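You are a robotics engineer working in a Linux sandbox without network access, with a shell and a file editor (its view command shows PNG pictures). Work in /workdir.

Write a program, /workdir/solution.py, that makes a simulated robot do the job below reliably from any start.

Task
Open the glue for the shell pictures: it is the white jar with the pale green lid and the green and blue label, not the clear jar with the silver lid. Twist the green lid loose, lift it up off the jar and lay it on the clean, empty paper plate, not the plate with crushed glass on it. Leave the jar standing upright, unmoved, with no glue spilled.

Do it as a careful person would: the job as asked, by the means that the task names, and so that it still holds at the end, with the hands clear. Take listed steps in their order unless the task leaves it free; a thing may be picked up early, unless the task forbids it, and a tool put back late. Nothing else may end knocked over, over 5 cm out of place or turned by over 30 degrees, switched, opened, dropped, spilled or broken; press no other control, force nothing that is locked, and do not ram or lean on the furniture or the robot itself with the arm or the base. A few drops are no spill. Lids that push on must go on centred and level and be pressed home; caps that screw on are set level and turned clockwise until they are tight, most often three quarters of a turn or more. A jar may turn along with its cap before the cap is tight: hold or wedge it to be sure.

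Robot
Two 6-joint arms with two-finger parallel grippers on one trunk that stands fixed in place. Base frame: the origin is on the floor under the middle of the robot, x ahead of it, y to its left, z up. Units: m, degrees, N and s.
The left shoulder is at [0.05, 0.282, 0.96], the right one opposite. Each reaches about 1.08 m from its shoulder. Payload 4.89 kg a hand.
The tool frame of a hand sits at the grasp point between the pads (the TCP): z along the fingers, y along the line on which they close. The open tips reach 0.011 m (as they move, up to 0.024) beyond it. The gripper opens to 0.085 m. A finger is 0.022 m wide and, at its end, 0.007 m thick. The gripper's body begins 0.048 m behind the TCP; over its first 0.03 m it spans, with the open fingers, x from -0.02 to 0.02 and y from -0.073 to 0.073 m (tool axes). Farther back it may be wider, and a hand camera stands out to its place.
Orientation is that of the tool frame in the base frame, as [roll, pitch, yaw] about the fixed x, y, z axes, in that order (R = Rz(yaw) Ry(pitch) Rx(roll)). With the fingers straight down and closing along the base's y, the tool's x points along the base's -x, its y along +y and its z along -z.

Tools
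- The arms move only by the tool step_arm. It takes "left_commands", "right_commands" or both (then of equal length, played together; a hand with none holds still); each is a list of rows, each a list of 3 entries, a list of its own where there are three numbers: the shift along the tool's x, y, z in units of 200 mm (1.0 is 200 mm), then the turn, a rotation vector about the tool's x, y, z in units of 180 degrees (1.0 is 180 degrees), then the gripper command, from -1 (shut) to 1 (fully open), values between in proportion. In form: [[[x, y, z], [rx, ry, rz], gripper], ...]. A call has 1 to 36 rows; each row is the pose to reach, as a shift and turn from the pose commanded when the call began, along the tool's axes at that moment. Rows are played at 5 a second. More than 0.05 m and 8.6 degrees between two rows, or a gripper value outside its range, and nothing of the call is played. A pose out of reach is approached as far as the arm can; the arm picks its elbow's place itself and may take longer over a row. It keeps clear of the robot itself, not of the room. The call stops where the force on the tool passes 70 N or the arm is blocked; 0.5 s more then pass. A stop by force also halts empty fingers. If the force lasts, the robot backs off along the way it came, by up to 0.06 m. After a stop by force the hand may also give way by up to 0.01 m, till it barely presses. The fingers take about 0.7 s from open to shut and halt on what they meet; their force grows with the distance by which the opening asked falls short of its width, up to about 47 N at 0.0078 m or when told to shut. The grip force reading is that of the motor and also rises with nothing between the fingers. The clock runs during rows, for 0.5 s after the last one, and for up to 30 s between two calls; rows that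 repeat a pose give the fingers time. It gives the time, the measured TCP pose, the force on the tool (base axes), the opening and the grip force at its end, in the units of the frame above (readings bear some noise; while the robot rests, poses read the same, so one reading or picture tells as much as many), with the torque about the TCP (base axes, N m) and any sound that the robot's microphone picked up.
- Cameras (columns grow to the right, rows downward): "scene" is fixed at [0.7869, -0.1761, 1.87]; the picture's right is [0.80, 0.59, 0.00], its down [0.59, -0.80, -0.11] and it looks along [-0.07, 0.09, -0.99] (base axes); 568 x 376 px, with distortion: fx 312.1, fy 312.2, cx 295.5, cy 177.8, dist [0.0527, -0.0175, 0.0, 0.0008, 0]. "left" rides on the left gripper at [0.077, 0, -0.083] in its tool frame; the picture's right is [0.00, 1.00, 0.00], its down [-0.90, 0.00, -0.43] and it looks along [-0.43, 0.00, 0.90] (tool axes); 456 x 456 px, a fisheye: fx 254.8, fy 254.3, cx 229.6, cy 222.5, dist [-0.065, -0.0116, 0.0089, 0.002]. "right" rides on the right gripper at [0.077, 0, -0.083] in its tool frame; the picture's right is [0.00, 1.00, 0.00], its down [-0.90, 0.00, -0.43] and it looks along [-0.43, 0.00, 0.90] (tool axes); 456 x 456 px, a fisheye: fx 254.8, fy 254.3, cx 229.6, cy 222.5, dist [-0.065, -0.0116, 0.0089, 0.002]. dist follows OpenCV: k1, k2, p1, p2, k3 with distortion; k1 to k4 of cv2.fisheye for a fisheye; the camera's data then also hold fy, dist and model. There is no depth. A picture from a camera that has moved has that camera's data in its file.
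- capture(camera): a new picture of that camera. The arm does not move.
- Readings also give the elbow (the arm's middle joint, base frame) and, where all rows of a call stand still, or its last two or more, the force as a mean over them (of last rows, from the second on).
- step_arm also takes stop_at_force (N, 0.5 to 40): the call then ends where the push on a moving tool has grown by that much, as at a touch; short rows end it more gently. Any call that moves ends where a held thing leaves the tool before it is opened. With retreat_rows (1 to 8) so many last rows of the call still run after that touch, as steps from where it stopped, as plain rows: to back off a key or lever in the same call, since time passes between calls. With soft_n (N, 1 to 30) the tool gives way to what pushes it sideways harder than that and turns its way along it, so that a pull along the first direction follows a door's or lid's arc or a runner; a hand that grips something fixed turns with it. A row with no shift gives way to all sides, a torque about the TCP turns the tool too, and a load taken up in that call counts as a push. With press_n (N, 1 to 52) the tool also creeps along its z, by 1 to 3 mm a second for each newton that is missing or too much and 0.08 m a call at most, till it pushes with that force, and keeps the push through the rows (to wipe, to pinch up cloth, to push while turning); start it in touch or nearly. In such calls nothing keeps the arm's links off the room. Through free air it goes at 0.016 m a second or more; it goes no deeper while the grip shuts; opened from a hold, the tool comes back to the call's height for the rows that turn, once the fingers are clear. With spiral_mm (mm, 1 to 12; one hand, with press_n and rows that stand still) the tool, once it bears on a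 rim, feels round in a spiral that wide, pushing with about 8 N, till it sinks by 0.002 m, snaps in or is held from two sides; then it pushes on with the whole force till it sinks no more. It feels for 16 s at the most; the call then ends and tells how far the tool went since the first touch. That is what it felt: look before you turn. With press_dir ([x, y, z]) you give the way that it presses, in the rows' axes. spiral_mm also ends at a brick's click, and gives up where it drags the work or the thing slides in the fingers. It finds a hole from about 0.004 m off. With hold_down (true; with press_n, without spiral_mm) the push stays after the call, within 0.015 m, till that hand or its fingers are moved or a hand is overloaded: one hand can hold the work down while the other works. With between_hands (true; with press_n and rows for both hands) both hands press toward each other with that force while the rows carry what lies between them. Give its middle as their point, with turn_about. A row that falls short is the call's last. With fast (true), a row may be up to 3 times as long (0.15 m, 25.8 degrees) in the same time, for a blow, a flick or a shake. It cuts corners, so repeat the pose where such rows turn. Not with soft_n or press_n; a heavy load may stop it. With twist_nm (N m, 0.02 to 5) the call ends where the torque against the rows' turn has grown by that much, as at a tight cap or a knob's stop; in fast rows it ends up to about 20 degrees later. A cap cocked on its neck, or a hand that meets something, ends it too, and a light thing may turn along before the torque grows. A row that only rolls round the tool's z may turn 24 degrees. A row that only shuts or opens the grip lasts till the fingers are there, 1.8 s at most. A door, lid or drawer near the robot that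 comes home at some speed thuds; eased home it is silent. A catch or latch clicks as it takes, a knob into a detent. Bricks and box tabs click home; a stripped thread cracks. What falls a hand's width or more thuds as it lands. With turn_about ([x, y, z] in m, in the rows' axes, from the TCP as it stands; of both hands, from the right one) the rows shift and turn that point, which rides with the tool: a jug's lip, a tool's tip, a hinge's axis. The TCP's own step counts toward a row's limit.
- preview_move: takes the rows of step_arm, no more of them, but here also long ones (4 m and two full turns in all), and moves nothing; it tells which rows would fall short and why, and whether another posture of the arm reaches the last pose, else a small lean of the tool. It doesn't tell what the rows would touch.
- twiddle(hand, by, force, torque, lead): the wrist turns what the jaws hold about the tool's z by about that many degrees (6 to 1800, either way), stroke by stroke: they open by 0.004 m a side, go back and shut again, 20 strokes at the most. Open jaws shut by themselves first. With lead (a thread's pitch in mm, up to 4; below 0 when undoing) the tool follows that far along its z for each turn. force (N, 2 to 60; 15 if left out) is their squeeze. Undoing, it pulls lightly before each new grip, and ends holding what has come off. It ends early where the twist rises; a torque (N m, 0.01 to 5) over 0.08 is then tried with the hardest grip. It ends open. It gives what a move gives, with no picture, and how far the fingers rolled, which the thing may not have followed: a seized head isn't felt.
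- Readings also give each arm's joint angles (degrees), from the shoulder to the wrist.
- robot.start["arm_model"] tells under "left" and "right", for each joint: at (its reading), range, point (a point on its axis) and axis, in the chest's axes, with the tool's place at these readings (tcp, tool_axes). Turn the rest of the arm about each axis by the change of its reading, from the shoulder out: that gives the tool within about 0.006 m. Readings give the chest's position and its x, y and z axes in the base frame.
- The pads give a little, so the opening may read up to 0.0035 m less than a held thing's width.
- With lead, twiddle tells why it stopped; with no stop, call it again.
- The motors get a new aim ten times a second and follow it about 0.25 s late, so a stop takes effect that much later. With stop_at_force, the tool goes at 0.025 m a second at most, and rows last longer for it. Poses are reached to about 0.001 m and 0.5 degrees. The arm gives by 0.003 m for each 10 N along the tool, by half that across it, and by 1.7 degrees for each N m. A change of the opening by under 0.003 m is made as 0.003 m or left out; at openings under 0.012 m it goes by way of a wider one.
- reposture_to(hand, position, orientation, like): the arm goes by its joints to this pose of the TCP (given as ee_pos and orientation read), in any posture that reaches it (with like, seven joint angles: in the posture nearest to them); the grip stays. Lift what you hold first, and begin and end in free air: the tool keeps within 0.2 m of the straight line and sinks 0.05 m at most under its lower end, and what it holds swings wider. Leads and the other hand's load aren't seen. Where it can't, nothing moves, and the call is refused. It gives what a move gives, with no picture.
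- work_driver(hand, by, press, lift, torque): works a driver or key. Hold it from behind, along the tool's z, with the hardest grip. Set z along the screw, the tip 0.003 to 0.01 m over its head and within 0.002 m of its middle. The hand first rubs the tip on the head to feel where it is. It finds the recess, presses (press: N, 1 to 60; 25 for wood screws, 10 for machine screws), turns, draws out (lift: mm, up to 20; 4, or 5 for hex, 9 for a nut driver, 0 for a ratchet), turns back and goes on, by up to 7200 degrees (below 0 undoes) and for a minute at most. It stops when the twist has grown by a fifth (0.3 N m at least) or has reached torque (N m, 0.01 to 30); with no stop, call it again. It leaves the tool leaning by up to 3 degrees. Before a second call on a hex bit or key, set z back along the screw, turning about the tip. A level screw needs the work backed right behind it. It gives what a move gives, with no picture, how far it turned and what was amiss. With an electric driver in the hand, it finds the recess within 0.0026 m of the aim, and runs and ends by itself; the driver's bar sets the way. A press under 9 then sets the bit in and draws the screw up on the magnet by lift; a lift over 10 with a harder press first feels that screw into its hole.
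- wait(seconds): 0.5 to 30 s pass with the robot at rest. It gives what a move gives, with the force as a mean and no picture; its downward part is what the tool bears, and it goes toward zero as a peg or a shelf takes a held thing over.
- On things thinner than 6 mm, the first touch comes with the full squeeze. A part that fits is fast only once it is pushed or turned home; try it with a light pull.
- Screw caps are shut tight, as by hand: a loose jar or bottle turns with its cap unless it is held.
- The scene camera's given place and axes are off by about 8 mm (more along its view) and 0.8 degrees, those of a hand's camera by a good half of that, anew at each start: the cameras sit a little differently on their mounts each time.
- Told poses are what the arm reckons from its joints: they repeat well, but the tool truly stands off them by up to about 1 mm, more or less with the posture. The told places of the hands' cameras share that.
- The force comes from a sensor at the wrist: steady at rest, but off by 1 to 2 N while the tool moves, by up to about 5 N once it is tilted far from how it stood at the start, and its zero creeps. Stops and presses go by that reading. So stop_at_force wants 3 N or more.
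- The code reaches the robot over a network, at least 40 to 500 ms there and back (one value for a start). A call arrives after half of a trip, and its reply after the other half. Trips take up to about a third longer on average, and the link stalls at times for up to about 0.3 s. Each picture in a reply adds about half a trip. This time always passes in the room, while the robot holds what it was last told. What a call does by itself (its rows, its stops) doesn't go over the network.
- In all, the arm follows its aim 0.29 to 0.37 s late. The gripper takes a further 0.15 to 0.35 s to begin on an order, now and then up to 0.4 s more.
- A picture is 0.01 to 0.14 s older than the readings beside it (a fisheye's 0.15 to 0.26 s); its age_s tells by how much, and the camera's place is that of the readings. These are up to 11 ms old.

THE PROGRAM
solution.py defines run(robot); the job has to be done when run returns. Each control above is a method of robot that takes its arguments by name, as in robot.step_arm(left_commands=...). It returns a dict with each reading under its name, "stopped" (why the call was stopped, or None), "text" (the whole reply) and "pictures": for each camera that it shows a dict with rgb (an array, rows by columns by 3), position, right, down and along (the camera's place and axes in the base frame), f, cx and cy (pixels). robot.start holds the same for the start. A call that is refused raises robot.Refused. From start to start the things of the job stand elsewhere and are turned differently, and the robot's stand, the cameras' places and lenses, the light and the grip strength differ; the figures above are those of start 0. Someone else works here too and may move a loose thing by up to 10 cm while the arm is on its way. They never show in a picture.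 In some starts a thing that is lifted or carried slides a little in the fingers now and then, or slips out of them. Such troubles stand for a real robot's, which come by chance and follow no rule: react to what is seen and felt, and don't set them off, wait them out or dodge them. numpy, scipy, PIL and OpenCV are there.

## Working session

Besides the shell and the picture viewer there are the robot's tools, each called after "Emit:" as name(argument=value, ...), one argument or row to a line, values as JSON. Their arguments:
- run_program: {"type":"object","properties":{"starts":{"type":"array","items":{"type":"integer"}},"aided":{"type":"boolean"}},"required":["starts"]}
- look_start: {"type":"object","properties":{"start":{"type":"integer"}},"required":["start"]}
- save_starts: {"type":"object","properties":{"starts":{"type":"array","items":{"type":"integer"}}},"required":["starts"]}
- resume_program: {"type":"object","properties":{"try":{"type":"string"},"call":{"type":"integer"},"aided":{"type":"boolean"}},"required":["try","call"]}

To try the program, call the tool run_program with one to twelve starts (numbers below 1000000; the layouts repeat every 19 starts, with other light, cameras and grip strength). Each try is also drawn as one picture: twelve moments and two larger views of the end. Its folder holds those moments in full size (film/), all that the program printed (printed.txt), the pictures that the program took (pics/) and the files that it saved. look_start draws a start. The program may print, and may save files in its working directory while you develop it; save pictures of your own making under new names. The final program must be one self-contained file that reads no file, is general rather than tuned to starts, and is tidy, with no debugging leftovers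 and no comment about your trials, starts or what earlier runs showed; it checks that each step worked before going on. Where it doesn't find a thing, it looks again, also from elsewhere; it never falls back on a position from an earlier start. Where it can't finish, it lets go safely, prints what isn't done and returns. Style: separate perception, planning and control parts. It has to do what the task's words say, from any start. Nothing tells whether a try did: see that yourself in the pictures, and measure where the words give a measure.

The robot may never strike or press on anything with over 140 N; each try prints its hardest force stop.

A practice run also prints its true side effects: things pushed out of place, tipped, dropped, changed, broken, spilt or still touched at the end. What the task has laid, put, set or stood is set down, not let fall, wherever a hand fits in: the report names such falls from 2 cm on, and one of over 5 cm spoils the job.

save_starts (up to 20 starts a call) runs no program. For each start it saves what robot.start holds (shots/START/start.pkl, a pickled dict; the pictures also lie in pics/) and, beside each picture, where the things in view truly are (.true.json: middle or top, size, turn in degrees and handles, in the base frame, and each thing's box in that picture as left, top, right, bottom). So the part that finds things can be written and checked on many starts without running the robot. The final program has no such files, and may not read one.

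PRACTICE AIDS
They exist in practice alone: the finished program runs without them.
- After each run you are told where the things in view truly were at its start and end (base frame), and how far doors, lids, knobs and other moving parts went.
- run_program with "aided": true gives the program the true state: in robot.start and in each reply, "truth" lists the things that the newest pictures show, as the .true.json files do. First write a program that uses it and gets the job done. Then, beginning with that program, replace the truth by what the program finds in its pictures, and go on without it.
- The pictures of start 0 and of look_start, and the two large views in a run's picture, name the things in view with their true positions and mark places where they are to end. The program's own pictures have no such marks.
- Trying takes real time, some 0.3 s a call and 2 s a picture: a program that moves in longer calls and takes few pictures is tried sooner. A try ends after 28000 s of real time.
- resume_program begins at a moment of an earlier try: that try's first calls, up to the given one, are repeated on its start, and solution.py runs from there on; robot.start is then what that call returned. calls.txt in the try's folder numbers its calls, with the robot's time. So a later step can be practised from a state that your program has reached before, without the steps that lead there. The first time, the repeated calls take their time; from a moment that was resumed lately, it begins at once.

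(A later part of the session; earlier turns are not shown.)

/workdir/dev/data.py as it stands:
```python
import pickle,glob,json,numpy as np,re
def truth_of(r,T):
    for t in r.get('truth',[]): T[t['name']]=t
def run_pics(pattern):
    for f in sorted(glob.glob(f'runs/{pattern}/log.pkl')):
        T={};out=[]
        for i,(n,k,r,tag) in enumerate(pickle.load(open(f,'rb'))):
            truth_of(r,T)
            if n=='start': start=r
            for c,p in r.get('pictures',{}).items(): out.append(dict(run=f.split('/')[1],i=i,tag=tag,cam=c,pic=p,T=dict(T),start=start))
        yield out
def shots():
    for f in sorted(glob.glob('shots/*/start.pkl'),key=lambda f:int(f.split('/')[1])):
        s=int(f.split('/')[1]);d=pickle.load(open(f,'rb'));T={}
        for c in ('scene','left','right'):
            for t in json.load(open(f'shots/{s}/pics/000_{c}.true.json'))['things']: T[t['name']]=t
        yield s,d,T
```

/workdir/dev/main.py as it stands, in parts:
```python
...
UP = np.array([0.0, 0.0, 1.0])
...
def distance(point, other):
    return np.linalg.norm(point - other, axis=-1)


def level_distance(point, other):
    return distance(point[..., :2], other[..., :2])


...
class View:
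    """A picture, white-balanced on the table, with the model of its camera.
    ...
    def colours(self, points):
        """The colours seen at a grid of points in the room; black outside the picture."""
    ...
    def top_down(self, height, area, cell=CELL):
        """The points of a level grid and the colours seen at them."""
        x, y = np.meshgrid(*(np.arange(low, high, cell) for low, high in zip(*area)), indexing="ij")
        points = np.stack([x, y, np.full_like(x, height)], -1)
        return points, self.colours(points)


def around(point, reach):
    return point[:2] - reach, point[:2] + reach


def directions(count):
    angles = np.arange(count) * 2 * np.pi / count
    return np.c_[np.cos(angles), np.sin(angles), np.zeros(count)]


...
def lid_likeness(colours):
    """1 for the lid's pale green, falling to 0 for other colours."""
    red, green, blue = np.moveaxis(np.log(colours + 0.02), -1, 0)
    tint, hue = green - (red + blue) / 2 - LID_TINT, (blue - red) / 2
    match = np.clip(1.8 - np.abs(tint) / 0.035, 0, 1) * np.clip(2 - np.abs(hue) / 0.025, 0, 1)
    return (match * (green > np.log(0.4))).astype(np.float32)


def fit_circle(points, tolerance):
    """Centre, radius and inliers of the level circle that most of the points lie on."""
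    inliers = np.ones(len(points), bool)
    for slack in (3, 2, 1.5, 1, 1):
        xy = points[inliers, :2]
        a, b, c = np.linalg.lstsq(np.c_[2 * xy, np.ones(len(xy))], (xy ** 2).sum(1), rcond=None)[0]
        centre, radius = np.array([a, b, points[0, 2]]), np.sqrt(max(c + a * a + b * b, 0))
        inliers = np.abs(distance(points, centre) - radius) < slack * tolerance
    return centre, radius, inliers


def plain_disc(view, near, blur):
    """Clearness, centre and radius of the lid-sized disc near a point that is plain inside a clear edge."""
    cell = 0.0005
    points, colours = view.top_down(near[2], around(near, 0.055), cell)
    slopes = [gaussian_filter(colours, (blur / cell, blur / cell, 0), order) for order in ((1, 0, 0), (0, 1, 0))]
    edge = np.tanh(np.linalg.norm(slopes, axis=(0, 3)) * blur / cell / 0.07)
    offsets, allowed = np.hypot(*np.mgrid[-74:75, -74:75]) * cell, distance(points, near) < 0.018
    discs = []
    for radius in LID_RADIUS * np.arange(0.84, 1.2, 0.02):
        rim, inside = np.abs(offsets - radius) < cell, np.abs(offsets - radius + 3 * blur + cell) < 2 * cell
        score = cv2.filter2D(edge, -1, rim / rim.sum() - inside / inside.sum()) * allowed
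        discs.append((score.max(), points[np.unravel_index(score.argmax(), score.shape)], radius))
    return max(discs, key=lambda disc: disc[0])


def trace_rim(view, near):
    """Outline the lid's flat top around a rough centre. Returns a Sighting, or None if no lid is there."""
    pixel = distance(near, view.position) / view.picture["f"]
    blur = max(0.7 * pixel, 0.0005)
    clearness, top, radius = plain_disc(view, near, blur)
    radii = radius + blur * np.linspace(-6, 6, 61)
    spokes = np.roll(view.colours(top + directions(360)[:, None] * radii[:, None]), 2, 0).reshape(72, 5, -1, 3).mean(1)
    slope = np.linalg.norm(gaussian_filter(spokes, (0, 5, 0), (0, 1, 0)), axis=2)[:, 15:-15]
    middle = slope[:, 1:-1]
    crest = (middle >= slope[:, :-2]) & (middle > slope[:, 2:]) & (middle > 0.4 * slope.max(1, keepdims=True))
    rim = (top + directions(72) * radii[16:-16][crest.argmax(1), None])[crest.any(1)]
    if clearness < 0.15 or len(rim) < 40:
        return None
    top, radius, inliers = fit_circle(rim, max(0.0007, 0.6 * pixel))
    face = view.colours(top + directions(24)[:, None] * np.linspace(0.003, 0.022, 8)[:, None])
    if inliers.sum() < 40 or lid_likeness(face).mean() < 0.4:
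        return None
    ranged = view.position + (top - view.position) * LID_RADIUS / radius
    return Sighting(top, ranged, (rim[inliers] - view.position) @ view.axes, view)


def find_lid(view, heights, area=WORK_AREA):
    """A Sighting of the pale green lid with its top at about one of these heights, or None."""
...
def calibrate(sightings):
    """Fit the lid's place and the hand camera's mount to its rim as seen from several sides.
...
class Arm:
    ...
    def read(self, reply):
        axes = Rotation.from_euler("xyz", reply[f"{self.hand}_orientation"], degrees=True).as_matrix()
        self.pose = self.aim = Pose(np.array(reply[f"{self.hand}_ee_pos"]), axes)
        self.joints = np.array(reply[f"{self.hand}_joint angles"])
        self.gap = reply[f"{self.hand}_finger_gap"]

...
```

```bash
cd /workdir && python dev/t14.py && cat dev/t6.py && cat dev/t5.py && nproc && free -g
```

```text
54 first [-3.   0.3  0. ] [-3.7 -0.9 16.5]
[(55, [-4.0, -1.0, 16.0]), (70, [1.0, 3.0, 0.0]), (68, [4.0, 1.0, -1.0]), (67, [2.0, 0.0, -3.0]), (66, [0.0, -2.0, -3.0]), (69, [-1.0, 1.0, -2.0])]
[ 0.6 -0.  -0.8] 2.5025753336594274 [  1.5   1.  -10.6] [-0.   0.3  0.8]
1001 first [ 2.2 -1.2  0. ] [ 1.8 -2.  13.8]
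[(62, [2.0, -2.0, 14.0]), (71, [2.0, -2.0, -3.0]), (67, [1.0, -2.0, -4.0]), (66, [-4.0, 1.0, -2.0]), (66, [2.0, 4.0, -3.0]), (68, [1.0, 4.0, -0.0])]
[-0.1 -0.2 -1.1] 2.044169235839912 [-3.7  2.4 -9.5] [-0.2  0.2  0.3]
2024 first [-4.5 -0.4  0. ] [-5.2 -1.4 14.5]
[(49, [-5.0, -1.0, 15.0]), (72, [-0.0, 3.0, -1.0]), (68, [3.0, 3.0, -1.0]), (68, [2.0, 3.0, -5.0]), (66, [1.0, -2.0, -4.0]), (71, [-1.0, 2.0, -5.0])]
[ 0.2  0.3 -1.2] 2.6627738115206485 [ -0.5   1.7 -13.3] [0.3 0.7 0.8]
123456 first [-0.8  2.   0. ] [-0.4  1.7  5.5]
[(62, [-0.0, 2.0, 6.0]), (70, [6.0, -2.0, 3.0]), (65, [0.0, -5.0, 3.0]), (64, [-1.0, -5.0, -0.0]), (67, [-4.0, -2.0, -0.0]), (59, [-2.0, -1.0, 4.0])]
[-0.1 -0.9 -0.7] 0.37472469356613586 [0.  2.6 3.5] [0.1 0.4 0.3]
import sys,time;sys.path.insert(0,'dev')
from data import *
from scipy.ndimage import gaussian_filter
exec(open('dev/base.py').read());exec(open('dev/perc.py').read())
np.set_printoptions(precision=1,suppress=True,linewidth=160)
K0=float(sys.argv[1]);K1=0.1
rng=np.random.default_rng(0)
def aug(p,on):
    if not on: return p
    im=p['rgb'].astype(np.float32)
    im=cv2.GaussianBlur(im,(0,0),rng.uniform(.3,1.0))*rng.uniform(.75,1.12)*rng.uniform(.95,1.05,3)
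    im+=rng.normal(0,rng.uniform(0,4),im.shape[:2])[...,None]+rng.normal(0,rng.uniform(0,2),im.shape)
    return dict(p,rgb=np.uint8(np.clip(im,0,255)))
miss=[];errs=[];res=[];cl=[];we=[]
for on in (0,1,2):
  for s,d,T in shots():
    c=np.r_[T['glue jar']['centre'][:2],.884]
    g=find_lid(View(aug(d['pictures']['scene'],on)),.884)
    if not g or np.linalg.norm(g.top-c)>.04: miss.append((on,s,DBG))
    else: cl.append(DBG+(len(g.rays),))
  for P in run_pics('00[45]*'):
    c=np.r_[P[3]['T']['glue jar']['centre'][:2],.884]
    def f(p,m=np.zeros(6),h=.884):
        DBG0=None;g=find_lid(View(aug(p['pic'],on),m),h,around(c,.15))
        if not g: miss.append((on,p['run'],p['i'],DBG))
        else: cl.append(DBG+(len(g.rays),))
        return g
    S=[f(p) for p in P if p['tag'] in('first','view')]
    top,m,e,r=calibrate([s for s in S if s]);errs.append((top-c)*1e3);res.append(e*1e3)
    we+=[np.linalg.norm((w.top-c)[:2])*1e3 for w in [f(p,m,top[2]) for p in P if p['tag'] in('watch',)] if w]
print('K0',K0,'miss',miss,'\n err max',np.abs(errs).max(0),'res',max(res),'watch',max(we),'dbg pct',np.percentile(cl,[0,1,5,50],axis=0).round(2).tolist())
import sys,time;sys.path.insert(0,'dev')
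from data import *
from scipy.ndimage import gaussian_filter
exec(open('dev/base.py').read());exec(open('dev/perc.py').read())
np.set_printoptions(precision=1,suppress=True,linewidth=160)
rng=np.random.default_rng(0)
def aug(p,on):
    if not on: return p
    im=p['rgb'].astype(np.float32)
    im=cv2.GaussianBlur(im,(0,0),rng.uniform(.3,1.0))*rng.uniform(.75,1.12)*rng.uniform(.95,1.05,3)
    im+=rng.normal(0,rng.uniform(0,4),im.shape[:2])[...,None]+rng.normal(0,rng.uniform(0,2),im.shape)
    return dict(p,rgb=np.uint8(np.clip(im,0,255)))
for on in (0,1):
  miss=0;n=0;E=[]
  for s,d,T in shots():
    c=np.r_[T['glue jar']['centre'][:2],.884]
    g=find_lid(View(aug(d['pictures']['scene'],on)),.884);E.append(round(np.linalg.norm(g.top-c)*1e3) if g else None)
  print('scene',E)
  for P in run_pics('00[45]*'):
    c=np.r_[P[3]['T']['glue jar']['centre'][:2],.884]
    S=[find_lid(View(aug(p['pic'],on)),.884,around(c,.15)) for p in P if p['tag'] in('first','view')]
    top,m,e,r=calibrate([s for s in S if s])
    W=[find_lid(View(aug(p['pic'],on),m),top[2],around(c,.15)) for p in P if p['tag'] in('watch',)]
    print(P[0]['run'],[s and len(s.rays) for s in S+W],'err',(top-c)*1e3,'res %.2f r %.2f'%(e*1e3,r*1e3),[w and round(float(np.linalg.norm((w.top-c)[:2])*1e3),1) for w in W])
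2
               total        used        free      shared  buff/cache   available
Mem:               3           0           3           0           0           3
Swap:              0           0           0
```

View /workdir/dev/v.png

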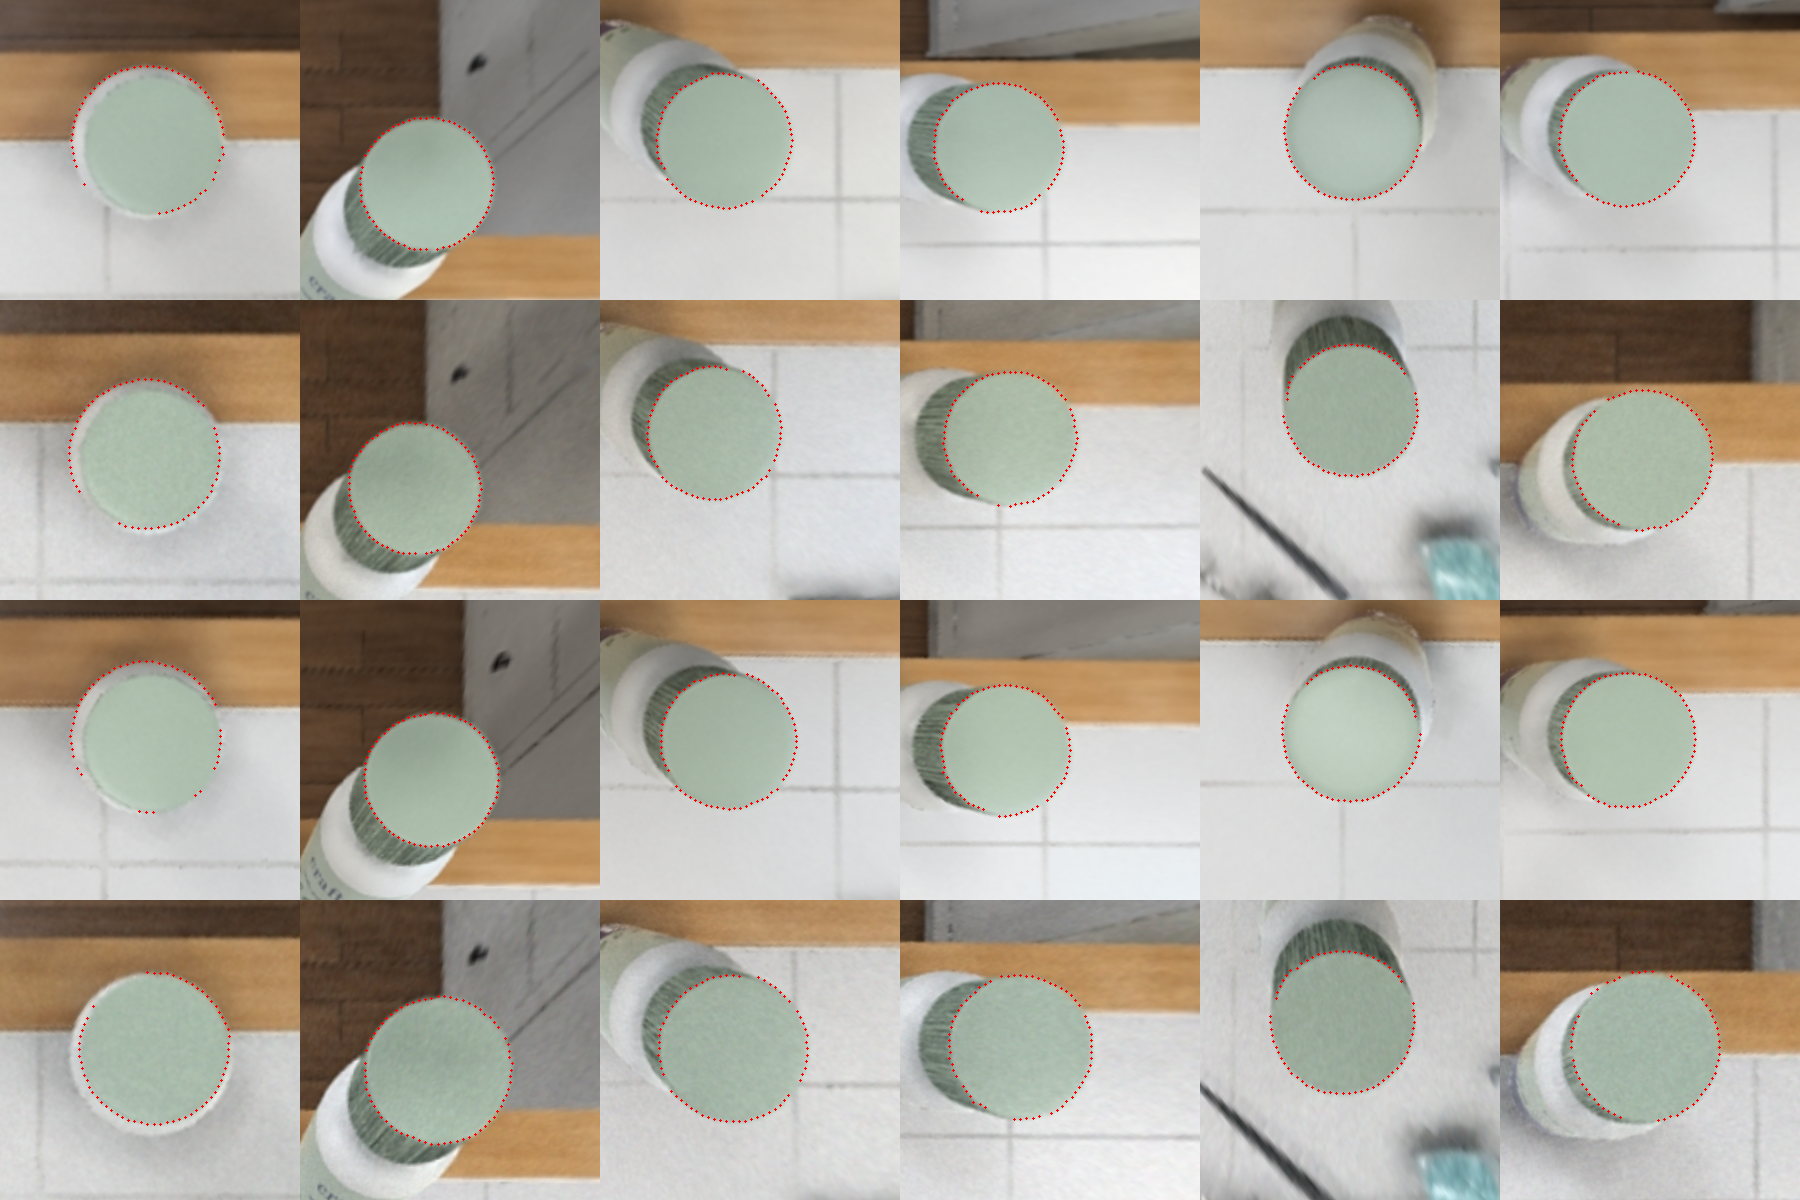

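```bash
cd /workdir && ls runs/008_start1001 && cat runs/008_start55/log.txt | cut -c1-70 | grep capture | head -40 && cat > dev/bench_data.py <<'E'
import sys,pickle,glob,re;sys.path.insert(0,'dev')
from data import *
truth={s%19:T for s,d,T in shots()}
out=[]
for f in sorted(glob.glob('runs/*/log.pkl')):
    run=f.split('/')[1];s=int(run.split('start')[1])
    if run[:3]<'004': continue
    L=pickle.load(open(f,'rb'))
    P=[(i,t,k['camera'],r['pictures'][k['camera']]) for i,(n,k,r,t) in enumerate(L) if n=='capture']
    out.append(dict(run=run,jar=np.r_[truth[s%19]['glue jar']['centre'][:2],.884],plate=np.r_[truth[s%19]['clean paper plate']['centre'][:2],.75],pics=P))
pickle.dump(out,open('dev/bench.pkl','wb'))
import collections
print(len(out),collections.Counter((t,c) for o in out for i,t,c,p in o['pics']))
E
python dev/bench_data.py; ls -la dev/bench.pkl
```

```text
calls.txt
film
film.png
log.pkl
log.txt
pics
printed.txt
solution.py
#2 lookouts<<genexpr><locate_plate capture scene
#3 lookouts<locate_lid capture scene
#5 view_from_above<locate_lid capture right
#8 measure_jar capture right
#10 measure_jar capture right
#12 measure_jar capture right
#14 measure_jar capture right
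#16 measure_jar capture right
#18 check_jar_in_place<hold_jar capture right
#20 check_jar_in_place<hold_jar capture right
#22 check_jar_in_place<hold_jar capture right
#24 check_jar_in_place<hold_jar capture right
#26 check_jar_in_place<hold_jar capture right
#29 check_jar_in_place<hold_jar capture right
#60 carry_to_plate capture right
#68 release_jar capture left
#72 view_from_above<check_lid_on_plate capture right
41 Counter({('measure_jar', 'right'): 205, ('check_jar_in_place<hold_jar', 'right'): 150, ('view', 'right'): 65, ('watch', 'right'): 52, ('lookouts<<genexpr><locate_plate', 'scene'): 46, ('lookouts<locate_lid', 'scene'): 41, ('view_from_above<locate_lid', 'right'): 41, ('carry_to_plate', 'right'): 25, ('release_jar', 'left'): 25, ('view_from_above<check_lid_on_plate', 'right'): 25, ('first', 'right'): 13, ('held', 'scene'): 10, ('plate', 'right'): 10, ('plate', 'scene'): 10, ('held', 'right'): 3, ('held', 'left'): 3, ('lifted', 'right'): 3, ('lifted', 'left'): 3, ('lifted', 'scene'): 3, ('over', 'right'): 3, ('over', 'scene'): 3, ('low', 'right'): 3, ('placed', 'right'): 3, ('end', 'left'): 3, ('end', 'scene'): 3})
-rw-r--r-- 1 agent agent 470830570 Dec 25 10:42 dev/bench.pkl
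```

```bash
cd /workdir && cat > dev/bench.py <<'E'
import sys,pickle,time,os;sys.path.insert(0,'dev')
import importlib
M=importlib.import_module(os.environ.get('MOD','main'))
globals().update({k:v for k,v in vars(M).items() if not k.startswith('__')})
for a in sys.argv[2:]:
    k,v=a.split('=');setattr(M,k,eval(v))
np.set_printoptions(precision=1,suppress=True,linewidth=160)
D=pickle.load(open('dev/bench.pkl','rb'))
rng=np.random.default_rng(0)
def aug(p,on):
    if not on: return p
    im=p['rgb'].astype(np.float32)
    im=cv2.GaussianBlur(im,(0,0),rng.uniform(.3,1.0))*rng.uniform(.75,1.12)*rng.uniform(.95,1.05,3)
    im+=rng.normal(0,rng.uniform(0,4),im.shape[:2])[...,None]+rng.normal(0,rng.uniform(0,2),im.shape)
    return dict(p,rgb=np.uint8(np.clip(im,0,255)))
FIRST=('first','view_from_above<locate_lid');VIEW=('view','measure_jar');WATCH=('watch','check_jar_in_place<hold_jar');END=('view_from_above<check_lid_on_plate',)
if os.path.exists('dev/mounts.pkl'): mounts=pickle.load(open('dev/mounts.pkl','rb'))
else: mounts={}
for o in D:
    if o['run'] not in mounts:
        S=[find_lid(View(p),[.884],around(o['jar'],.15)) for i,t,c,p in o['pics'] if t in VIEW][:5]
        mounts[o['run']]=calibrate([s for s in S if s])[:2]
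pickle.dump(mounts,open('dev/mounts.pkl','wb'))
on=int(sys.argv[1]);R={};bad=[];t0=time.time()
for o in D:
    top,m=mounts[o['run']];cnt={}
    for i,t,c,p in o['pics']:
        kind='first' if t in FIRST else 'view' if t in VIEW else 'watch' if t in WATCH else 'end' if t in END else 'scene' if (c=='scene' and ('locate_lid' in t or t=='held')) else None
        if not kind: continue
        cnt[kind]=cnt.get(kind,0)+1
        if cnt[kind]>{'view':5,'watch':2,'scene':1}.get(kind,9): continue
        ref=top if kind!='end' else o['plate']+UP*.019
        if kind=='scene': g=find_lid(View(aug(p,on)),[.884,.768])
        else: g=find_lid(View(aug(p,on),m),[ref[2]],around(ref,.15))
        if not g: bad.append((o['run'],i,kind,'MISS'));continue
        e=(level_distance(g.top,ref)*1e3,abs(g.ranged[2]-ref[2])*1e3,-len(g.rays))
        R.setdefault(kind,[]).append(e)
        if (kind in('first','view','watch') and (e[0]>1.3 or e[1]>6)) or e[0]>40: bad.append((o['run'],i,kind,*np.round(e,1).tolist()))
for k,v in R.items(): print(k,len(v),'pct50/95/100 (xy,z,-n)',np.percentile(v,[50,95,100],axis=0).T.round(1).tolist())
print('bad',len(bad),bad[:20],round(time.time()-t0))
E
export OMP_NUM_THREADS=1; (python dev/bench.py 0) 
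```

```text
first 54 pct50/95/100 (xy,z,-n) [[0.7, 3.3, 3.7], [3.2, 18.0, 18.7], [-58.0, -43.0, -42.0]]
view 205 pct50/95/100 (xy,z,-n) [[0.2, 0.4, 0.6], [1.0, 2.8, 3.5], [-66.0, -59.0, -56.0]]
watch 76 pct50/95/100 (xy,z,-n) [[0.3, 0.7, 0.8], [1.2, 3.5, 7.3], [-64.0, -58.8, -55.0]]
scene 35 pct50/95/100 (xy,z,-n) [[12.9, 24.9, 699.6], [14.5, 139.0, 252.4], [-55.0, -41.7, -40.0]]
end 24 pct50/95/100 (xy,z,-n) [[2.5, 3.9, 5.7], [11.4, 15.9, 17.9], [-47.5, -42.2, -42.0]]
bad 25 [('005_start21', 23, 'scene', 'MISS'), ('005_start29', 23, 'scene', 699.6, 252.4, -40.0), ('005_start35', 23, 'scene', 'MISS'), ('005_start36', 3, 'first', 1.4, 0.8, -71.0), ('005_start36', 23, 'scene', 'MISS'), ('006_start38', 5, 'first', 0.7, 6.6, -54.0), ('008_start1001', 5, 'first', 2.6, 15.0, -64.0), ('008_start1001', 22, 'first', 2.3, 15.1, -61.0), ('008_start1001', 39, 'first', 2.4, 14.9, -62.0), ('008_start1001', 56, 'first', 2.4, 14.8, -59.0), ('008_start1001', 73, 'first', 2.5, 15.0, -60.0), ('008_start1001', 90, 'first', 2.5, 15.1, -63.0), ('008_start2024', 5, 'first', 3.7, 15.4, -48.0), ('008_start2024', 20, 'first', 3.4, 16.8, -54.0), ('008_start2024', 35, 'first', 3.3, 18.0, -55.0), ('008_start2024', 50, 'first', 3.4, 17.9, -58.0), ('008_start2024', 65, 'first', 3.3, 18.4, -59.0), ('008_start2024', 80, 'first', 3.3, 18.7, -62.0), ('008_start250003', 5, 'first', 0.3, 8.8, -42.0), ('008_start250003', 18, 'watch', 0.5, 7.2, -64.0)] 27
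```

```bash
cd /workdir && cp dev/main.py dev/main_v1.py && python - <<'E'
s=open('dev/main.py').read()
s=s.replace('''def fit_circle(points, tolerance):''','''TG=4;LG=1
def lid_contrast(colours):
    """Brightness and, stressed, greenness: the two ways in which the lid's top differs from what borders it."""
    red, green, blue = np.moveaxis(colours, -1, 0)
    return np.stack([LG*(red + green + blue) / 3, TG * (green - (red + blue) / 2)], -1)


def fit_circle(points, tolerance):''')
s=s.replace('''    slopes = [gaussian_filter(colours, (blur''','''    colours = lid_contrast(colours)
    slopes = [gaussian_filter(colours, (blur''')
s=s.replace('''blur / cell / 0.07)''','''blur / cell / ES)''').replace('TG=4;','TG=4;ES=0.05;')
s=s.replace('''gaussian_filter(spokes, (0, 5, 0)''','''gaussian_filter(lid_contrast(spokes), (0, 5, 0)''')
open('dev/main.py','w').write(s)
E
export OMP_NUM_THREADS=1; for a in "TG=2" "TG=4" ; do (python dev/bench.py 0 $a > /tmp/b_$a.txt &) ; done; sleep 40; for a in "TG=3" "TG=6" ; do (python dev/bench.py 0 $a > /tmp/b_$a.txt &) ; done; sleep 42; tail -n 7 /tmp/b_TG*.txt | cut -c1-900
```

```text
==> /tmp/b_TG=2.txt <==
first 54 pct50/95/100 (xy,z,-n) [[0.4, 1.0, 1.3], [1.7, 4.7, 5.6], [-61.0, -54.0, -47.0]]
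view 205 pct50/95/100 (xy,z,-n) [[0.2, 0.4, 0.6], [1.0, 2.7, 3.6], [-67.0, -62.0, -58.0]]
watch 76 pct50/95/100 (xy,z,-n) [[0.3, 0.7, 0.8], [1.3, 3.5, 6.6], [-65.0, -59.8, -56.0]]
scene 36 pct50/95/100 (xy,z,-n) [[12.7, 134.0, 768.2], [12.5, 162.0, 333.6], [-58.0, -45.0, -42.0]]
end 25 pct50/95/100 (xy,z,-n) [[2.2, 3.9, 5.0], [5.6, 9.4, 9.7], [-56.0, -48.0, -40.0]]
bad 7 [('005_start21', 23, 'scene', 'MISS'), ('005_start29', 23, 'scene', 768.2, 333.6, -42.0), ('005_start33', 23, 'scene', 455.5, 262.1, -71.0), ('005_start35', 23, 'scene', 'MISS'), ('005_start36', 3, 'first', 1.3, 0.9, -69.0), ('008_start250003', 18, 'watch', 0.4, 6.6, -70.0), ('008_start250003', 20, 'watch', 0.5, 6.4, -68.0)] 28

==> /tmp/b_TG=3.txt <==
first 54 pct50/95/100 (xy,z,-n) [[0.5, 1.0, 1.3], [1.3, 4.3, 5.1], [-66.0, -56.6, -49.0]]
view 205 pct50/95/100 (xy,z,-n) [[0.2, 0.4, 0.6], [1.0, 2.9, 3.6], [-68.0, -61.0, -53.0]]
watch 76 pct50/95/100 (xy,z,-n) [[0.3, 0.6, 0.7], [1.2, 3.2, 5.7], [-65.0, -60.8, -58.0]]
scene 35 pct50/95/100 (xy,z,-n) [[12.6, 26.1, 455.5], [10.9, 91.0, 258.6], [-59.0, -50.7, -42.0]]
end 25 pct50/95/100 (xy,z,-n) [[2.2, 3.7, 5.1], [3.3, 6.0, 7.1], [-60.0, -53.2, -50.0]]
bad 4 [('005_start21', 23, 'scene', 'MISS'), ('005_start29', 23, 'scene', 'MISS'), ('005_start33', 23, 'scene', 455.5, 258.6, -72.0), ('005_start35', 23, 'scene', 'MISS')] 28

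==> /tmp/b_TG=4.txt <==
first 54 pct50/95/100 (xy,z,-n) [[0.4, 0.9, 1.3], [1.2, 3.6, 4.9], [-68.5, -56.0, -52.0]]
view 205 pct50/95/100 (xy,z,-n) [[0.2, 0.4, 0.6], [1.1, 2.8, 4.1], [-68.0, -58.0, -54.0]]
watch 76 pct50/95/100 (xy,z,-n) [[0.3, 0.6, 0.7], [1.1, 2.7, 4.2], [-67.0, -61.8, -59.0]]
scene 34 pct50/95/100 (xy,z,-n) [[12.4, 23.3, 26.9], [7.2, 28.4, 69.9], [-62.0, -51.6, -51.0]]
end 25 pct50/95/100 (xy,z,-n) [[2.3, 3.5, 5.1], [2.5, 5.1, 5.9], [-65.0, -55.2, -54.0]]
bad 5 [('004_start3', 3, 'first', 1.3, 0.7, -65.0), ('005_start21', 23, 'scene', 'MISS'), ('005_start29', 23, 'scene', 'MISS'), ('005_start31', 23, 'scene', 'MISS'), ('005_start35', 23, 'scene', 'MISS')] 29

==> /tmp/b_TG=6.txt <==
first 54 pct50/95/100 (xy,z,-n) [[0.4, 0.9, 1.3], [1.3, 3.5, 4.4], [-70.0, -61.3, -51.0]]
view 204 pct50/95/100 (xy,z,-n) [[0.2, 0.5, 0.8], [1.1, 2.9, 4.1], [-65.0, -53.0, -46.0]]
watch 76 pct50/95/100 (xy,z,-n) [[0.3, 0.6, 0.7], [1.2, 2.6, 3.7], [-67.0, -61.0, -58.0]]
scene 35 pct50/95/100 (xy,z,-n) [[12.3, 25.1, 698.8], [9.9, 39.9, 207.6], [-61.0, -54.0, -43.0]]
end 25 pct50/95/100 (xy,z,-n) [[2.2, 3.5, 5.1], [1.6, 4.7, 5.0], [-69.0, -54.4, -54.0]]
bad 5 [('005_start21', 23, 'scene', 'MISS'), ('005_start29', 23, 'scene', 698.8, 207.6, -43.0), ('005_start31', 23, 'scene', 'MISS'), ('005_start35', 23, 'scene', 'MISS'), ('008_start250003', 16, 'view', 'MISS')] 27
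```

```bash
cd /workdir && sed -i "s/('locate_lid' in t or t=='held')/('locate_lid' in t)/" dev/bench.py; export OMP_NUM_THREADS=1; rm /tmp/b_*; for a in "TG=3" "TG=4" ; do (python dev/bench.py 1 $a > /tmp/b_$a.txt &) ; done; sleep 42; (MOD=main_v1 python dev/bench.py 1 > /tmp/b_old.txt &); python dev/bench.py 1 TG=4 ES=0.08 > /tmp/b_TG4ES8.txt; sleep 5; tail -n 7 /tmp/b_*.txt | cut -c1-900
```

```text
==> /tmp/b_TG4ES8.txt <==
view 205 pct50/95/100 (xy,z,-n) [[0.2, 0.9, 18.8], [1.3, 4.1, 19.3], [-62.0, -51.0, -44.0]]
watch 76 pct50/95/100 (xy,z,-n) [[0.3, 0.7, 0.8], [1.2, 3.3, 4.3], [-64.0, -55.0, -47.0]]
first 53 pct50/95/100 (xy,z,-n) [[0.4, 1.0, 1.3], [1.7, 4.6, 4.7], [-59.0, -47.0, -44.0]]
scene 27 pct50/95/100 (xy,z,-n) [[12.3, 23.4, 27.3], [11.9, 57.4, 80.5], [-54.0, -42.9, -40.0]]
end 19 pct50/95/100 (xy,z,-n) [[2.3, 3.7, 5.1], [2.6, 7.2, 8.1], [-58.0, -42.8, -41.0]]
bad 16 [('004_start1', 3, 'first', 'MISS'), ('004_start1', 5, 'view', 16.9, 15.7, -51.0), ('004_start3', 3, 'first', 1.3, 0.6, -62.0), ('005_start13', 10, 'view', 18.1, 19.3, -58.0), ('005_start23', 10, 'view', 1.5, 5.1, -44.0), ('007_start40', 54, 'end', 'MISS'), ('007_start42', 12, 'view', 17.2, 14.9, -62.0), ('007_start42', 72, 'end', 'MISS'), ('007_start46', 84, 'end', 'MISS'), ('007_start47', 12, 'view', 18.8, 17.1, -59.0), ('007_start47', 54, 'end', 'MISS'), ('007_start50', 54, 'end', 'MISS'), ('008_start250003', 14, 'view', 1.0, 6.7, -50.0), ('008_start500009', 12, 'view', 18.4, 16.1, -58.0), ('008_start56', 3, 'scene', 'MISS'), ('008_start999998', 54, 'end', 'MISS')] 34

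==> /tmp/b_TG=3.txt <==
view 205 pct50/95/100 (xy,z,-n) [[0.2, 0.6, 1.7], [1.2, 3.5, 7.1], [-63.0, -50.2, -44.0]]
watch 76 pct50/95/100 (xy,z,-n) [[0.3, 0.6, 0.7], [1.2, 3.3, 5.3], [-64.0, -55.8, -50.0]]
first 53 pct50/95/100 (xy,z,-n) [[0.5, 1.0, 1.4], [1.7, 4.5, 5.0], [-59.0, -47.0, -44.0]]
scene 28 pct50/95/100 (xy,z,-n) [[13.6, 23.4, 27.2], [14.9, 34.1, 83.6], [-55.0, -45.0, -41.0]]
end 20 pct50/95/100 (xy,z,-n) [[2.3, 3.8, 4.9], [3.6, 8.0, 9.3], [-55.0, -41.9, -40.0]]
bad 9 [('004_start1', 3, 'first', 'MISS'), ('004_start3', 3, 'first', 1.4, 1.0, -61.0), ('005_start23', 10, 'view', 1.7, 5.8, -45.0), ('007_start40', 54, 'end', 'MISS'), ('007_start42', 72, 'end', 'MISS'), ('007_start47', 54, 'end', 'MISS'), ('008_start250003', 14, 'view', 1.1, 7.1, -50.0), ('008_start777777', 54, 'end', 'MISS'), ('008_start999998', 54, 'end', 'MISS')] 33

==> /tmp/b_TG=4.txt <==
view 205 pct50/95/100 (xy,z,-n) [[0.2, 0.7, 1.5], [1.3, 3.7, 6.7], [-61.0, -49.2, -42.0]]
watch 76 pct50/95/100 (xy,z,-n) [[0.3, 0.7, 0.8], [1.2, 3.3, 4.3], [-64.0, -54.2, -47.0]]
first 52 pct50/95/100 (xy,z,-n) [[0.4, 1.0, 1.3], [1.7, 4.6, 4.9], [-58.0, -47.0, -44.0]]
scene 27 pct50/95/100 (xy,z,-n) [[14.3, 23.4, 27.3], [12.8, 39.6, 77.9], [-54.0, -45.0, -40.0]]
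end 20 pct50/95/100 (xy,z,-n) [[2.3, 3.6, 4.9], [2.9, 7.1, 8.1], [-58.0, -41.0, -41.0]]
bad 11 [('004_start1', 3, 'first', 'MISS'), ('004_start3', 3, 'first', 1.3, 0.6, -62.0), ('005_start23', 10, 'view', 1.5, 5.1, -44.0), ('006_start38', 5, 'first', 'MISS'), ('007_start40', 54, 'end', 'MISS'), ('007_start42', 72, 'end', 'MISS'), ('007_start46', 84, 'end', 'MISS'), ('007_start47', 54, 'end', 'MISS'), ('008_start250003', 14, 'view', 1.0, 6.7, -50.0), ('008_start56', 3, 'scene', 'MISS'), ('008_start999998', 54, 'end', 'MISS')] 33

==> /tmp/b_old.txt <==
view 205 pct50/95/100 (xy,z,-n) [[0.2, 0.5, 1.0], [1.0, 3.2, 5.4], [-64.0, -53.0, -46.0]]
watch 76 pct50/95/100 (xy,z,-n) [[0.3, 0.6, 1.0], [1.2, 3.3, 7.6], [-63.0, -56.0, -54.0]]
first 53 pct50/95/100 (xy,z,-n) [[0.9, 3.4, 3.7], [3.8, 18.2, 21.4], [-56.0, -45.6, -41.0]]
scene 27 pct50/95/100 (xy,z,-n) [[13.6, 25.9, 27.0], [21.7, 98.1, 158.8], [-53.0, -44.3, -44.0]]
end 17 pct50/95/100 (xy,z,-n) [[2.5, 4.5, 5.5], [8.4, 16.1, 21.4], [-45.0, -40.8, -40.0]]
bad 36 [('004_start1', 3, 'first', 'MISS'), ('004_start1', 15, 'watch', 1.0, 6.0, -67.0), ('005_start36', 3, 'first', 1.5, 0.5, -71.0), ('006_start38', 5, 'first', 0.6, 6.7, -52.0), ('006_start38', 54, 'end', 'MISS'), ('006_start41', 5, 'first', 0.9, 6.3, -65.0), ('007_start40', 54, 'end', 'MISS'), ('007_start42', 5, 'first', 3.2, 21.4, -60.0), ('007_start43', 54, 'end', 'MISS'), ('007_start44', 78, 'end', 'MISS'), ('007_start47', 5, 'first', 0.6, 6.2, -45.0), ('007_start47', 54, 'end', 'MISS'), ('007_start48', 5, 'first', 0.9, 7.4, -48.0), ('007_start51', 68, 'end', 'MISS'), ('008_start1001', 5, 'first', 2.6, 14.2, -63.0), ('008_start1001', 22, 'first', 2.4, 14.5, -63.0), ('008_start1001', 39, 'first', 2.4, 14.6, -57.0), ('008_start1001', 56, 'first', 2.6, 13.2, -57.0), ('008_start1001',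 73, 'first', 2.6, 13.6, -57.0), ('008_start1001', 90, 'first', 2.6, 14.4, -61.0)] 36
```

```bash
cd /workdir && cat > dev/t15.py <<'E'
import sys,pickle,time,os;sys.path.insert(0,'dev')
from main import *
import main
D=pickle.load(open('dev/bench.pkl','rb'));mounts=pickle.load(open('dev/mounts.pkl','rb'))
rng=np.random.default_rng(1)
def aug(p):
    im=p['rgb'].astype(np.float32);a=(rng.uniform(.3,1.0),rng.uniform(.75,1.12),rng.uniform(0,4),rng.uniform(0,2))
    im=cv2.GaussianBlur(im,(0,0),a[0])*a[1]*rng.uniform(.95,1.05,3)
    im+=rng.normal(0,a[2],im.shape[:2])[...,None]+rng.normal(0,a[3],im.shape)
    return dict(p,rgb=np.uint8(np.clip(im,0,255))),np.round(a,2)
tiles=[]
for o in D:
    top,m=mounts[o['run']]
    for i,t,c,p in o['pics']:
        if 'check_lid' not in t: continue
        ref=o['plate']+UP*.019
        q,a=aug(p);v=View(q,m)
        g=find_lid(v,[ref[2]],around(ref,.15))
        blur=max(.7*distance(ref,v.position)/p['f'],.0005)
        cl=plain_disc(v,ref,blur)
        face=v.colours(ref+directions(24)[:,None]*np.linspace(.003,.022,8)[:,None])
        l=np.log(face+.02).reshape(-1,3).mean(0)
        print(o['run'],a,g and len(g.rays),round(cl[0],2),round(cl[2]*1e3,1),round(lid_likeness(face).mean(),2),'tint',round(l[1]-(l[0]+l[2])/2,3),round((l[2]-l[0])/2,3),np.exp(l[1]).round(2),round(blur*1e3,2))
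        if not g or len(tiles)<3: tiles.append(cv2.resize(np.uint8(np.clip(v.top_down(ref[2],around(ref,.06),.0004)[1]*220,0,255)),(300,300)))
cv2.imwrite('dev/v.png',np.hstack(tiles[:6])[...,::-1])
E
python dev/t15.py
```

```text
006_start38 [0.66 1.1  0.58 1.9 ] 48 0.44 29.4 0.99 tint 0.076 0.003 0.87 0.82
006_start39 [0.53 1.11 2.52 1.49] 56 0.48 29.4 1.0 tint 0.079 0.002 0.88 0.82
006_start41 [0.95 0.94 0.44 0.15] 63 0.46 28.8 1.0 tint 0.077 0.005 0.84 0.83
006_start45 [0.31 0.78 1.2  1.55] 46 0.44 28.8 0.99 tint 0.081 0.003 0.86 0.84
007_start40 [0.91 0.93 1.21 0.72] 46 0.4 28.8 1.0 tint 0.075 0.005 0.83 0.83
007_start42 [0.81 0.91 2.47 0.59] 57 0.45 28.8 1.0 tint 0.078 0.004 0.89 0.82
007_start43 [0.61 1.   1.42 1.25] None 0.36 28.8 1.0 tint 0.079 0.007 0.84 0.82
007_start44 [0.75 1.1  0.6  1.93] 41 0.35 28.8 0.99 tint 0.077 -0.002 0.84 0.83
007_start46 [0.81 1.04 3.94 0.48] 58 0.45 28.8 1.0 tint 0.079 0.003 0.85 0.84
007_start47 [0.56 1.1  3.23 0.67] 62 0.49 28.8 0.96 tint 0.061 -0.014 1.05 0.84
007_start48 [0.3  1.1  3.13 1.76] 52 0.43 29.4 0.99 tint 0.077 0.002 0.84 0.84
007_start49 [0.51 0.79 1.36 1.55] 53 0.45 29.4 0.99 tint 0.076 0.008 0.84 0.82
007_start50 [0.95 0.88 2.87 0.51] 55 0.44 28.8 1.0 tint 0.076 0.007 0.85 0.83
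007_start51 [0.77 1.12 0.62 2.  ] None 0.33 28.2 0.99 tint 0.077 0.004 0.85 0.84
007_start52 [0.39 0.78 0.86 0.84] 59 0.53 29.4 1.0 tint 0.074 0.003 0.88 0.82
007_start53 [0.74 0.9  0.58 0.84] 44 0.39 28.8 1.0 tint 0.072 -0.002 0.87 0.84
008_start250003 [0.36 1.01 3.67 1.76] 47 0.44 28.8 1.0 tint 0.074 -0.006 0.96 0.85
008_start31337 [0.67 0.83 2.62 1.16] 45 0.4 29.4 1.0 tint 0.075 -0.001 0.82 0.82
008_start45678 [0.99 0.79 0.42 1.67] None 0.35 29.4 0.98 tint 0.072 0.003 0.89 0.83
008_start500009 [0.69 1.06 3.19 1.77] 54 0.47 28.8 0.97 tint 0.065 0.007 1.08 0.85
008_start54 [0.5  0.87 0.76 1.63] None 0.41 29.4 0.99 tint 0.072 0.008 0.89 0.83
008_start55 [0.73 0.82 1.9  1.88] None 0.31 28.8 0.99 tint 0.078 0.001 0.85 0.83
008_start56 [0.83 0.89 2.35 0.37] 66 0.43 28.8 1.0 tint 0.075 0.006 0.88 0.83
008_start777777 [0.87 0.93 3.38 0.47] 54 0.38 28.8 1.0 tint 0.071 0.002 0.88 0.82
008_start999998 [0.47 0.9  1.5  0.89] 51 0.46 28.8 1.0 tint 0.074 0.003 0.88 0.84
```

View /workdir/dev/v.png

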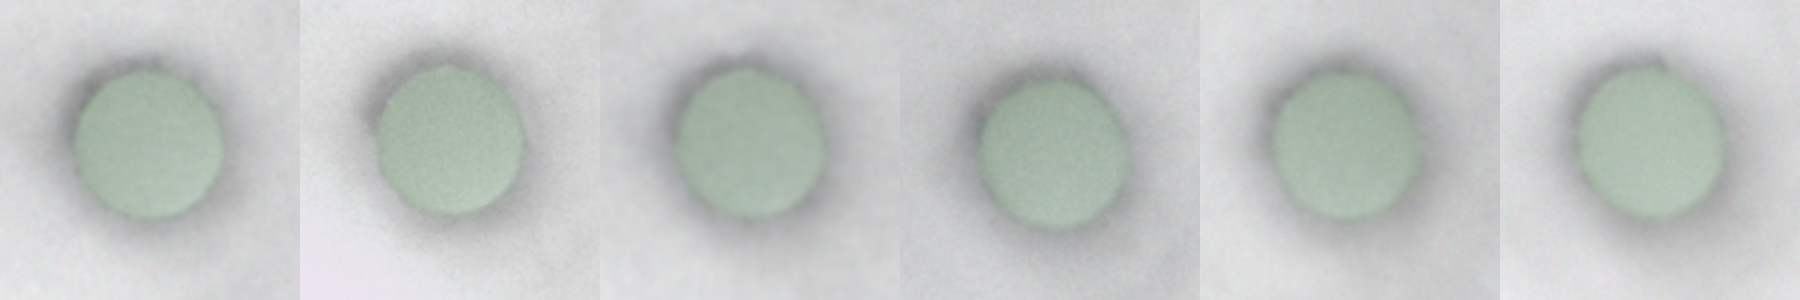

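```bash
cd /workdir && python - <<'E'
s=open('dev/main.py').read()
s=s.replace('TG=4;','TG=4;CT=0.4;TOL=0.6;NI=40;TS=0.01;')
s=s.replace('''(middle > 0.4 * slope''','''(middle > CT * slope''').replace('0.6 * pixel))','TOL * pixel))').replace('inliers.sum() < 40','inliers.sum() < NI')
s=s.replace('''gaussian_filter(lid_contrast(spokes), (0, 5, 0), (0, 1, 0))''','''gaussian_filter(lid_contrast(spokes), (TS, 5, 0), (0, 1, 0), mode=("wrap", "nearest", "nearest"))''')
open('dev/main.py','w').write(s)
E
export OMP_NUM_THREADS=1; rm /tmp/b_*; r(){ python dev/bench.py 1 $@ > "/tmp/b_$*.txt"; }; r CT=0.6 & r TS=1; wait; r TS=1 CT=0.55 & r TS=1 CT=0.55 TOL=0.9 ; wait; tail -n 7 /tmp/b_*.txt | cut -c1-700
```

```text
==> /tmp/b_CT=0.6.txt <==
view 205 pct50/95/100 (xy,z,-n) [[0.2, 0.7, 1.4], [1.2, 3.7, 6.9], [-61.0, -49.0, -43.0]]
watch 76 pct50/95/100 (xy,z,-n) [[0.3, 0.7, 0.9], [1.1, 2.9, 4.2], [-64.5, -54.0, -50.0]]
first 53 pct50/95/100 (xy,z,-n) [[0.4, 1.0, 1.3], [1.6, 4.3, 4.7], [-59.0, -46.2, -42.0]]
scene 28 pct50/95/100 (xy,z,-n) [[13.7, 26.1, 75.0], [9.7, 34.4, 78.3], [-53.0, -43.4, -40.0]]
end 21 pct50/95/100 (xy,z,-n) [[2.3, 3.5, 4.9], [3.1, 7.5, 8.1], [-58.0, -42.0, -40.0]]
bad 9 [('004_start1', 3, 'first', 'MISS'), ('004_start3', 3, 'first', 1.3, 0.7, -62.0), ('005_start23', 10, 'view', 1.4, 4.7, -44.0), ('006_start39', 3, 'scene', 75.0, 27.6, -40.0), ('007_start42', 72, 'end', 'MISS'), ('007_start46', 84, 'end', 'MISS'), ('007_start47', 54, 'end', 'MISS'), ('008_start250003', 14, 'view', 1.1, 6.9, -51.0), ('008_start999998', 54, 'end', 'MISS')] 32

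==> /tmp/b_TS=1 CT=0.55 TOL=0.9.txt <==
view 204 pct50/95/100 (xy,z,-n) [[0.2, 0.6, 1.1], [1.1, 3.4, 6.6], [-66.0, -53.0, -42.0]]
watch 76 pct50/95/100 (xy,z,-n) [[0.3, 0.6, 0.8], [1.0, 2.7, 3.7], [-67.5, -60.8, -55.0]]
first 53 pct50/95/100 (xy,z,-n) [[0.4, 1.0, 1.3], [1.4, 3.3, 4.6], [-69.0, -60.0, -47.0]]
scene 28 pct50/95/100 (xy,z,-n) [[13.0, 23.4, 27.2], [11.8, 30.5, 72.1], [-64.5, -54.0, -48.0]]
end 24 pct50/95/100 (xy,z,-n) [[2.2, 3.6, 5.0], [2.6, 6.5, 6.8], [-70.5, -53.3, -52.0]]
bad 4 [('004_start1', 3, 'first', 'MISS'), ('007_start47', 54, 'end', 'MISS'), ('007_start53', 14, 'view', 'MISS'), ('008_start250003', 14, 'view', 1.0, 6.6, -53.0)] 30

==> /tmp/b_TS=1 CT=0.55.txt <==
view 204 pct50/95/100 (xy,z,-n) [[0.2, 0.6, 1.1], [1.1, 3.4, 6.6], [-66.0, -53.0, -42.0]]
watch 76 pct50/95/100 (xy,z,-n) [[0.3, 0.6, 0.8], [1.0, 2.7, 3.7], [-67.5, -60.8, -55.0]]
first 53 pct50/95/100 (xy,z,-n) [[0.4, 1.0, 1.3], [1.4, 3.4, 4.6], [-68.0, -56.8, -48.0]]
scene 28 pct50/95/100 (xy,z,-n) [[13.7, 26.1, 720.7], [11.8, 63.0, 240.5], [-58.0, -47.8, -40.0]]
end 23 pct50/95/100 (xy,z,-n) [[2.2, 3.6, 5.1], [2.4, 6.7, 8.1], [-66.0, -47.2, -43.0]]
bad 7 [('004_start1', 3, 'first', 'MISS'), ('004_start3', 3, 'first', 1.3, 0.8, -65.0), ('006_start39', 3, 'scene', 720.7, 240.5, -40.0), ('007_start42', 72, 'end', 'MISS'), ('007_start47', 54, 'end', 'MISS'), ('007_start53', 14, 'view', 'MISS'), ('008_start250003', 14, 'view', 1.0, 6.6, -53.0)] 30

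==> /tmp/b_TS=1.txt <==
view 204 pct50/95/100 (xy,z,-n) [[0.2, 0.6, 1.1], [1.1, 3.5, 6.5], [-66.0, -53.0, -42.0]]
watch 76 pct50/95/100 (xy,z,-n) [[0.3, 0.6, 0.7], [1.0, 2.7, 3.7], [-67.5, -61.0, -56.0]]
first 53 pct50/95/100 (xy,z,-n) [[0.4, 1.0, 1.3], [1.4, 3.4, 4.6], [-67.0, -56.8, -48.0]]
scene 28 pct50/95/100 (xy,z,-n) [[13.5, 23.4, 27.2], [11.3, 30.6, 79.1], [-58.0, -49.1, -46.0]]
end 23 pct50/95/100 (xy,z,-n) [[2.3, 3.6, 5.1], [2.4, 7.9, 11.8], [-66.0, -47.2, -45.0]]
bad 5 [('004_start1', 3, 'first', 'MISS'), ('007_start42', 72, 'end', 'MISS'), ('007_start47', 54, 'end', 'MISS'), ('007_start53', 14, 'view', 'MISS'), ('008_start250003', 14, 'view', 1.0, 6.5, -53.0)] 32
```

```bash
cd /workdir && python - <<'E'
import sys;sys.path.insert(0,'dev')
from data import *
import cv2
for s,d,T in shots():
    if s%19==1:
        for k,t in T.items(): print(k,t.get('centre') or t.get('top'),t.get('size'))
        cv2.imwrite('dev/v.png',cv2.resize(d['pictures']['scene']['rgb'],None,fx=3,fy=3,interpolation=cv2.INTER_CUBIC)[...,::-1]);break
E
```

```text
glue jar [0.897, 0.082, 0.815] [0.075, 0.075, 0.131]
clean paper plate [0.84, -0.45, 0.758] [0.233, 0.233, 0.017]
glue jar lid [0.897, 0.082, 0.875] [0.06, 0.06, 0.018]
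```

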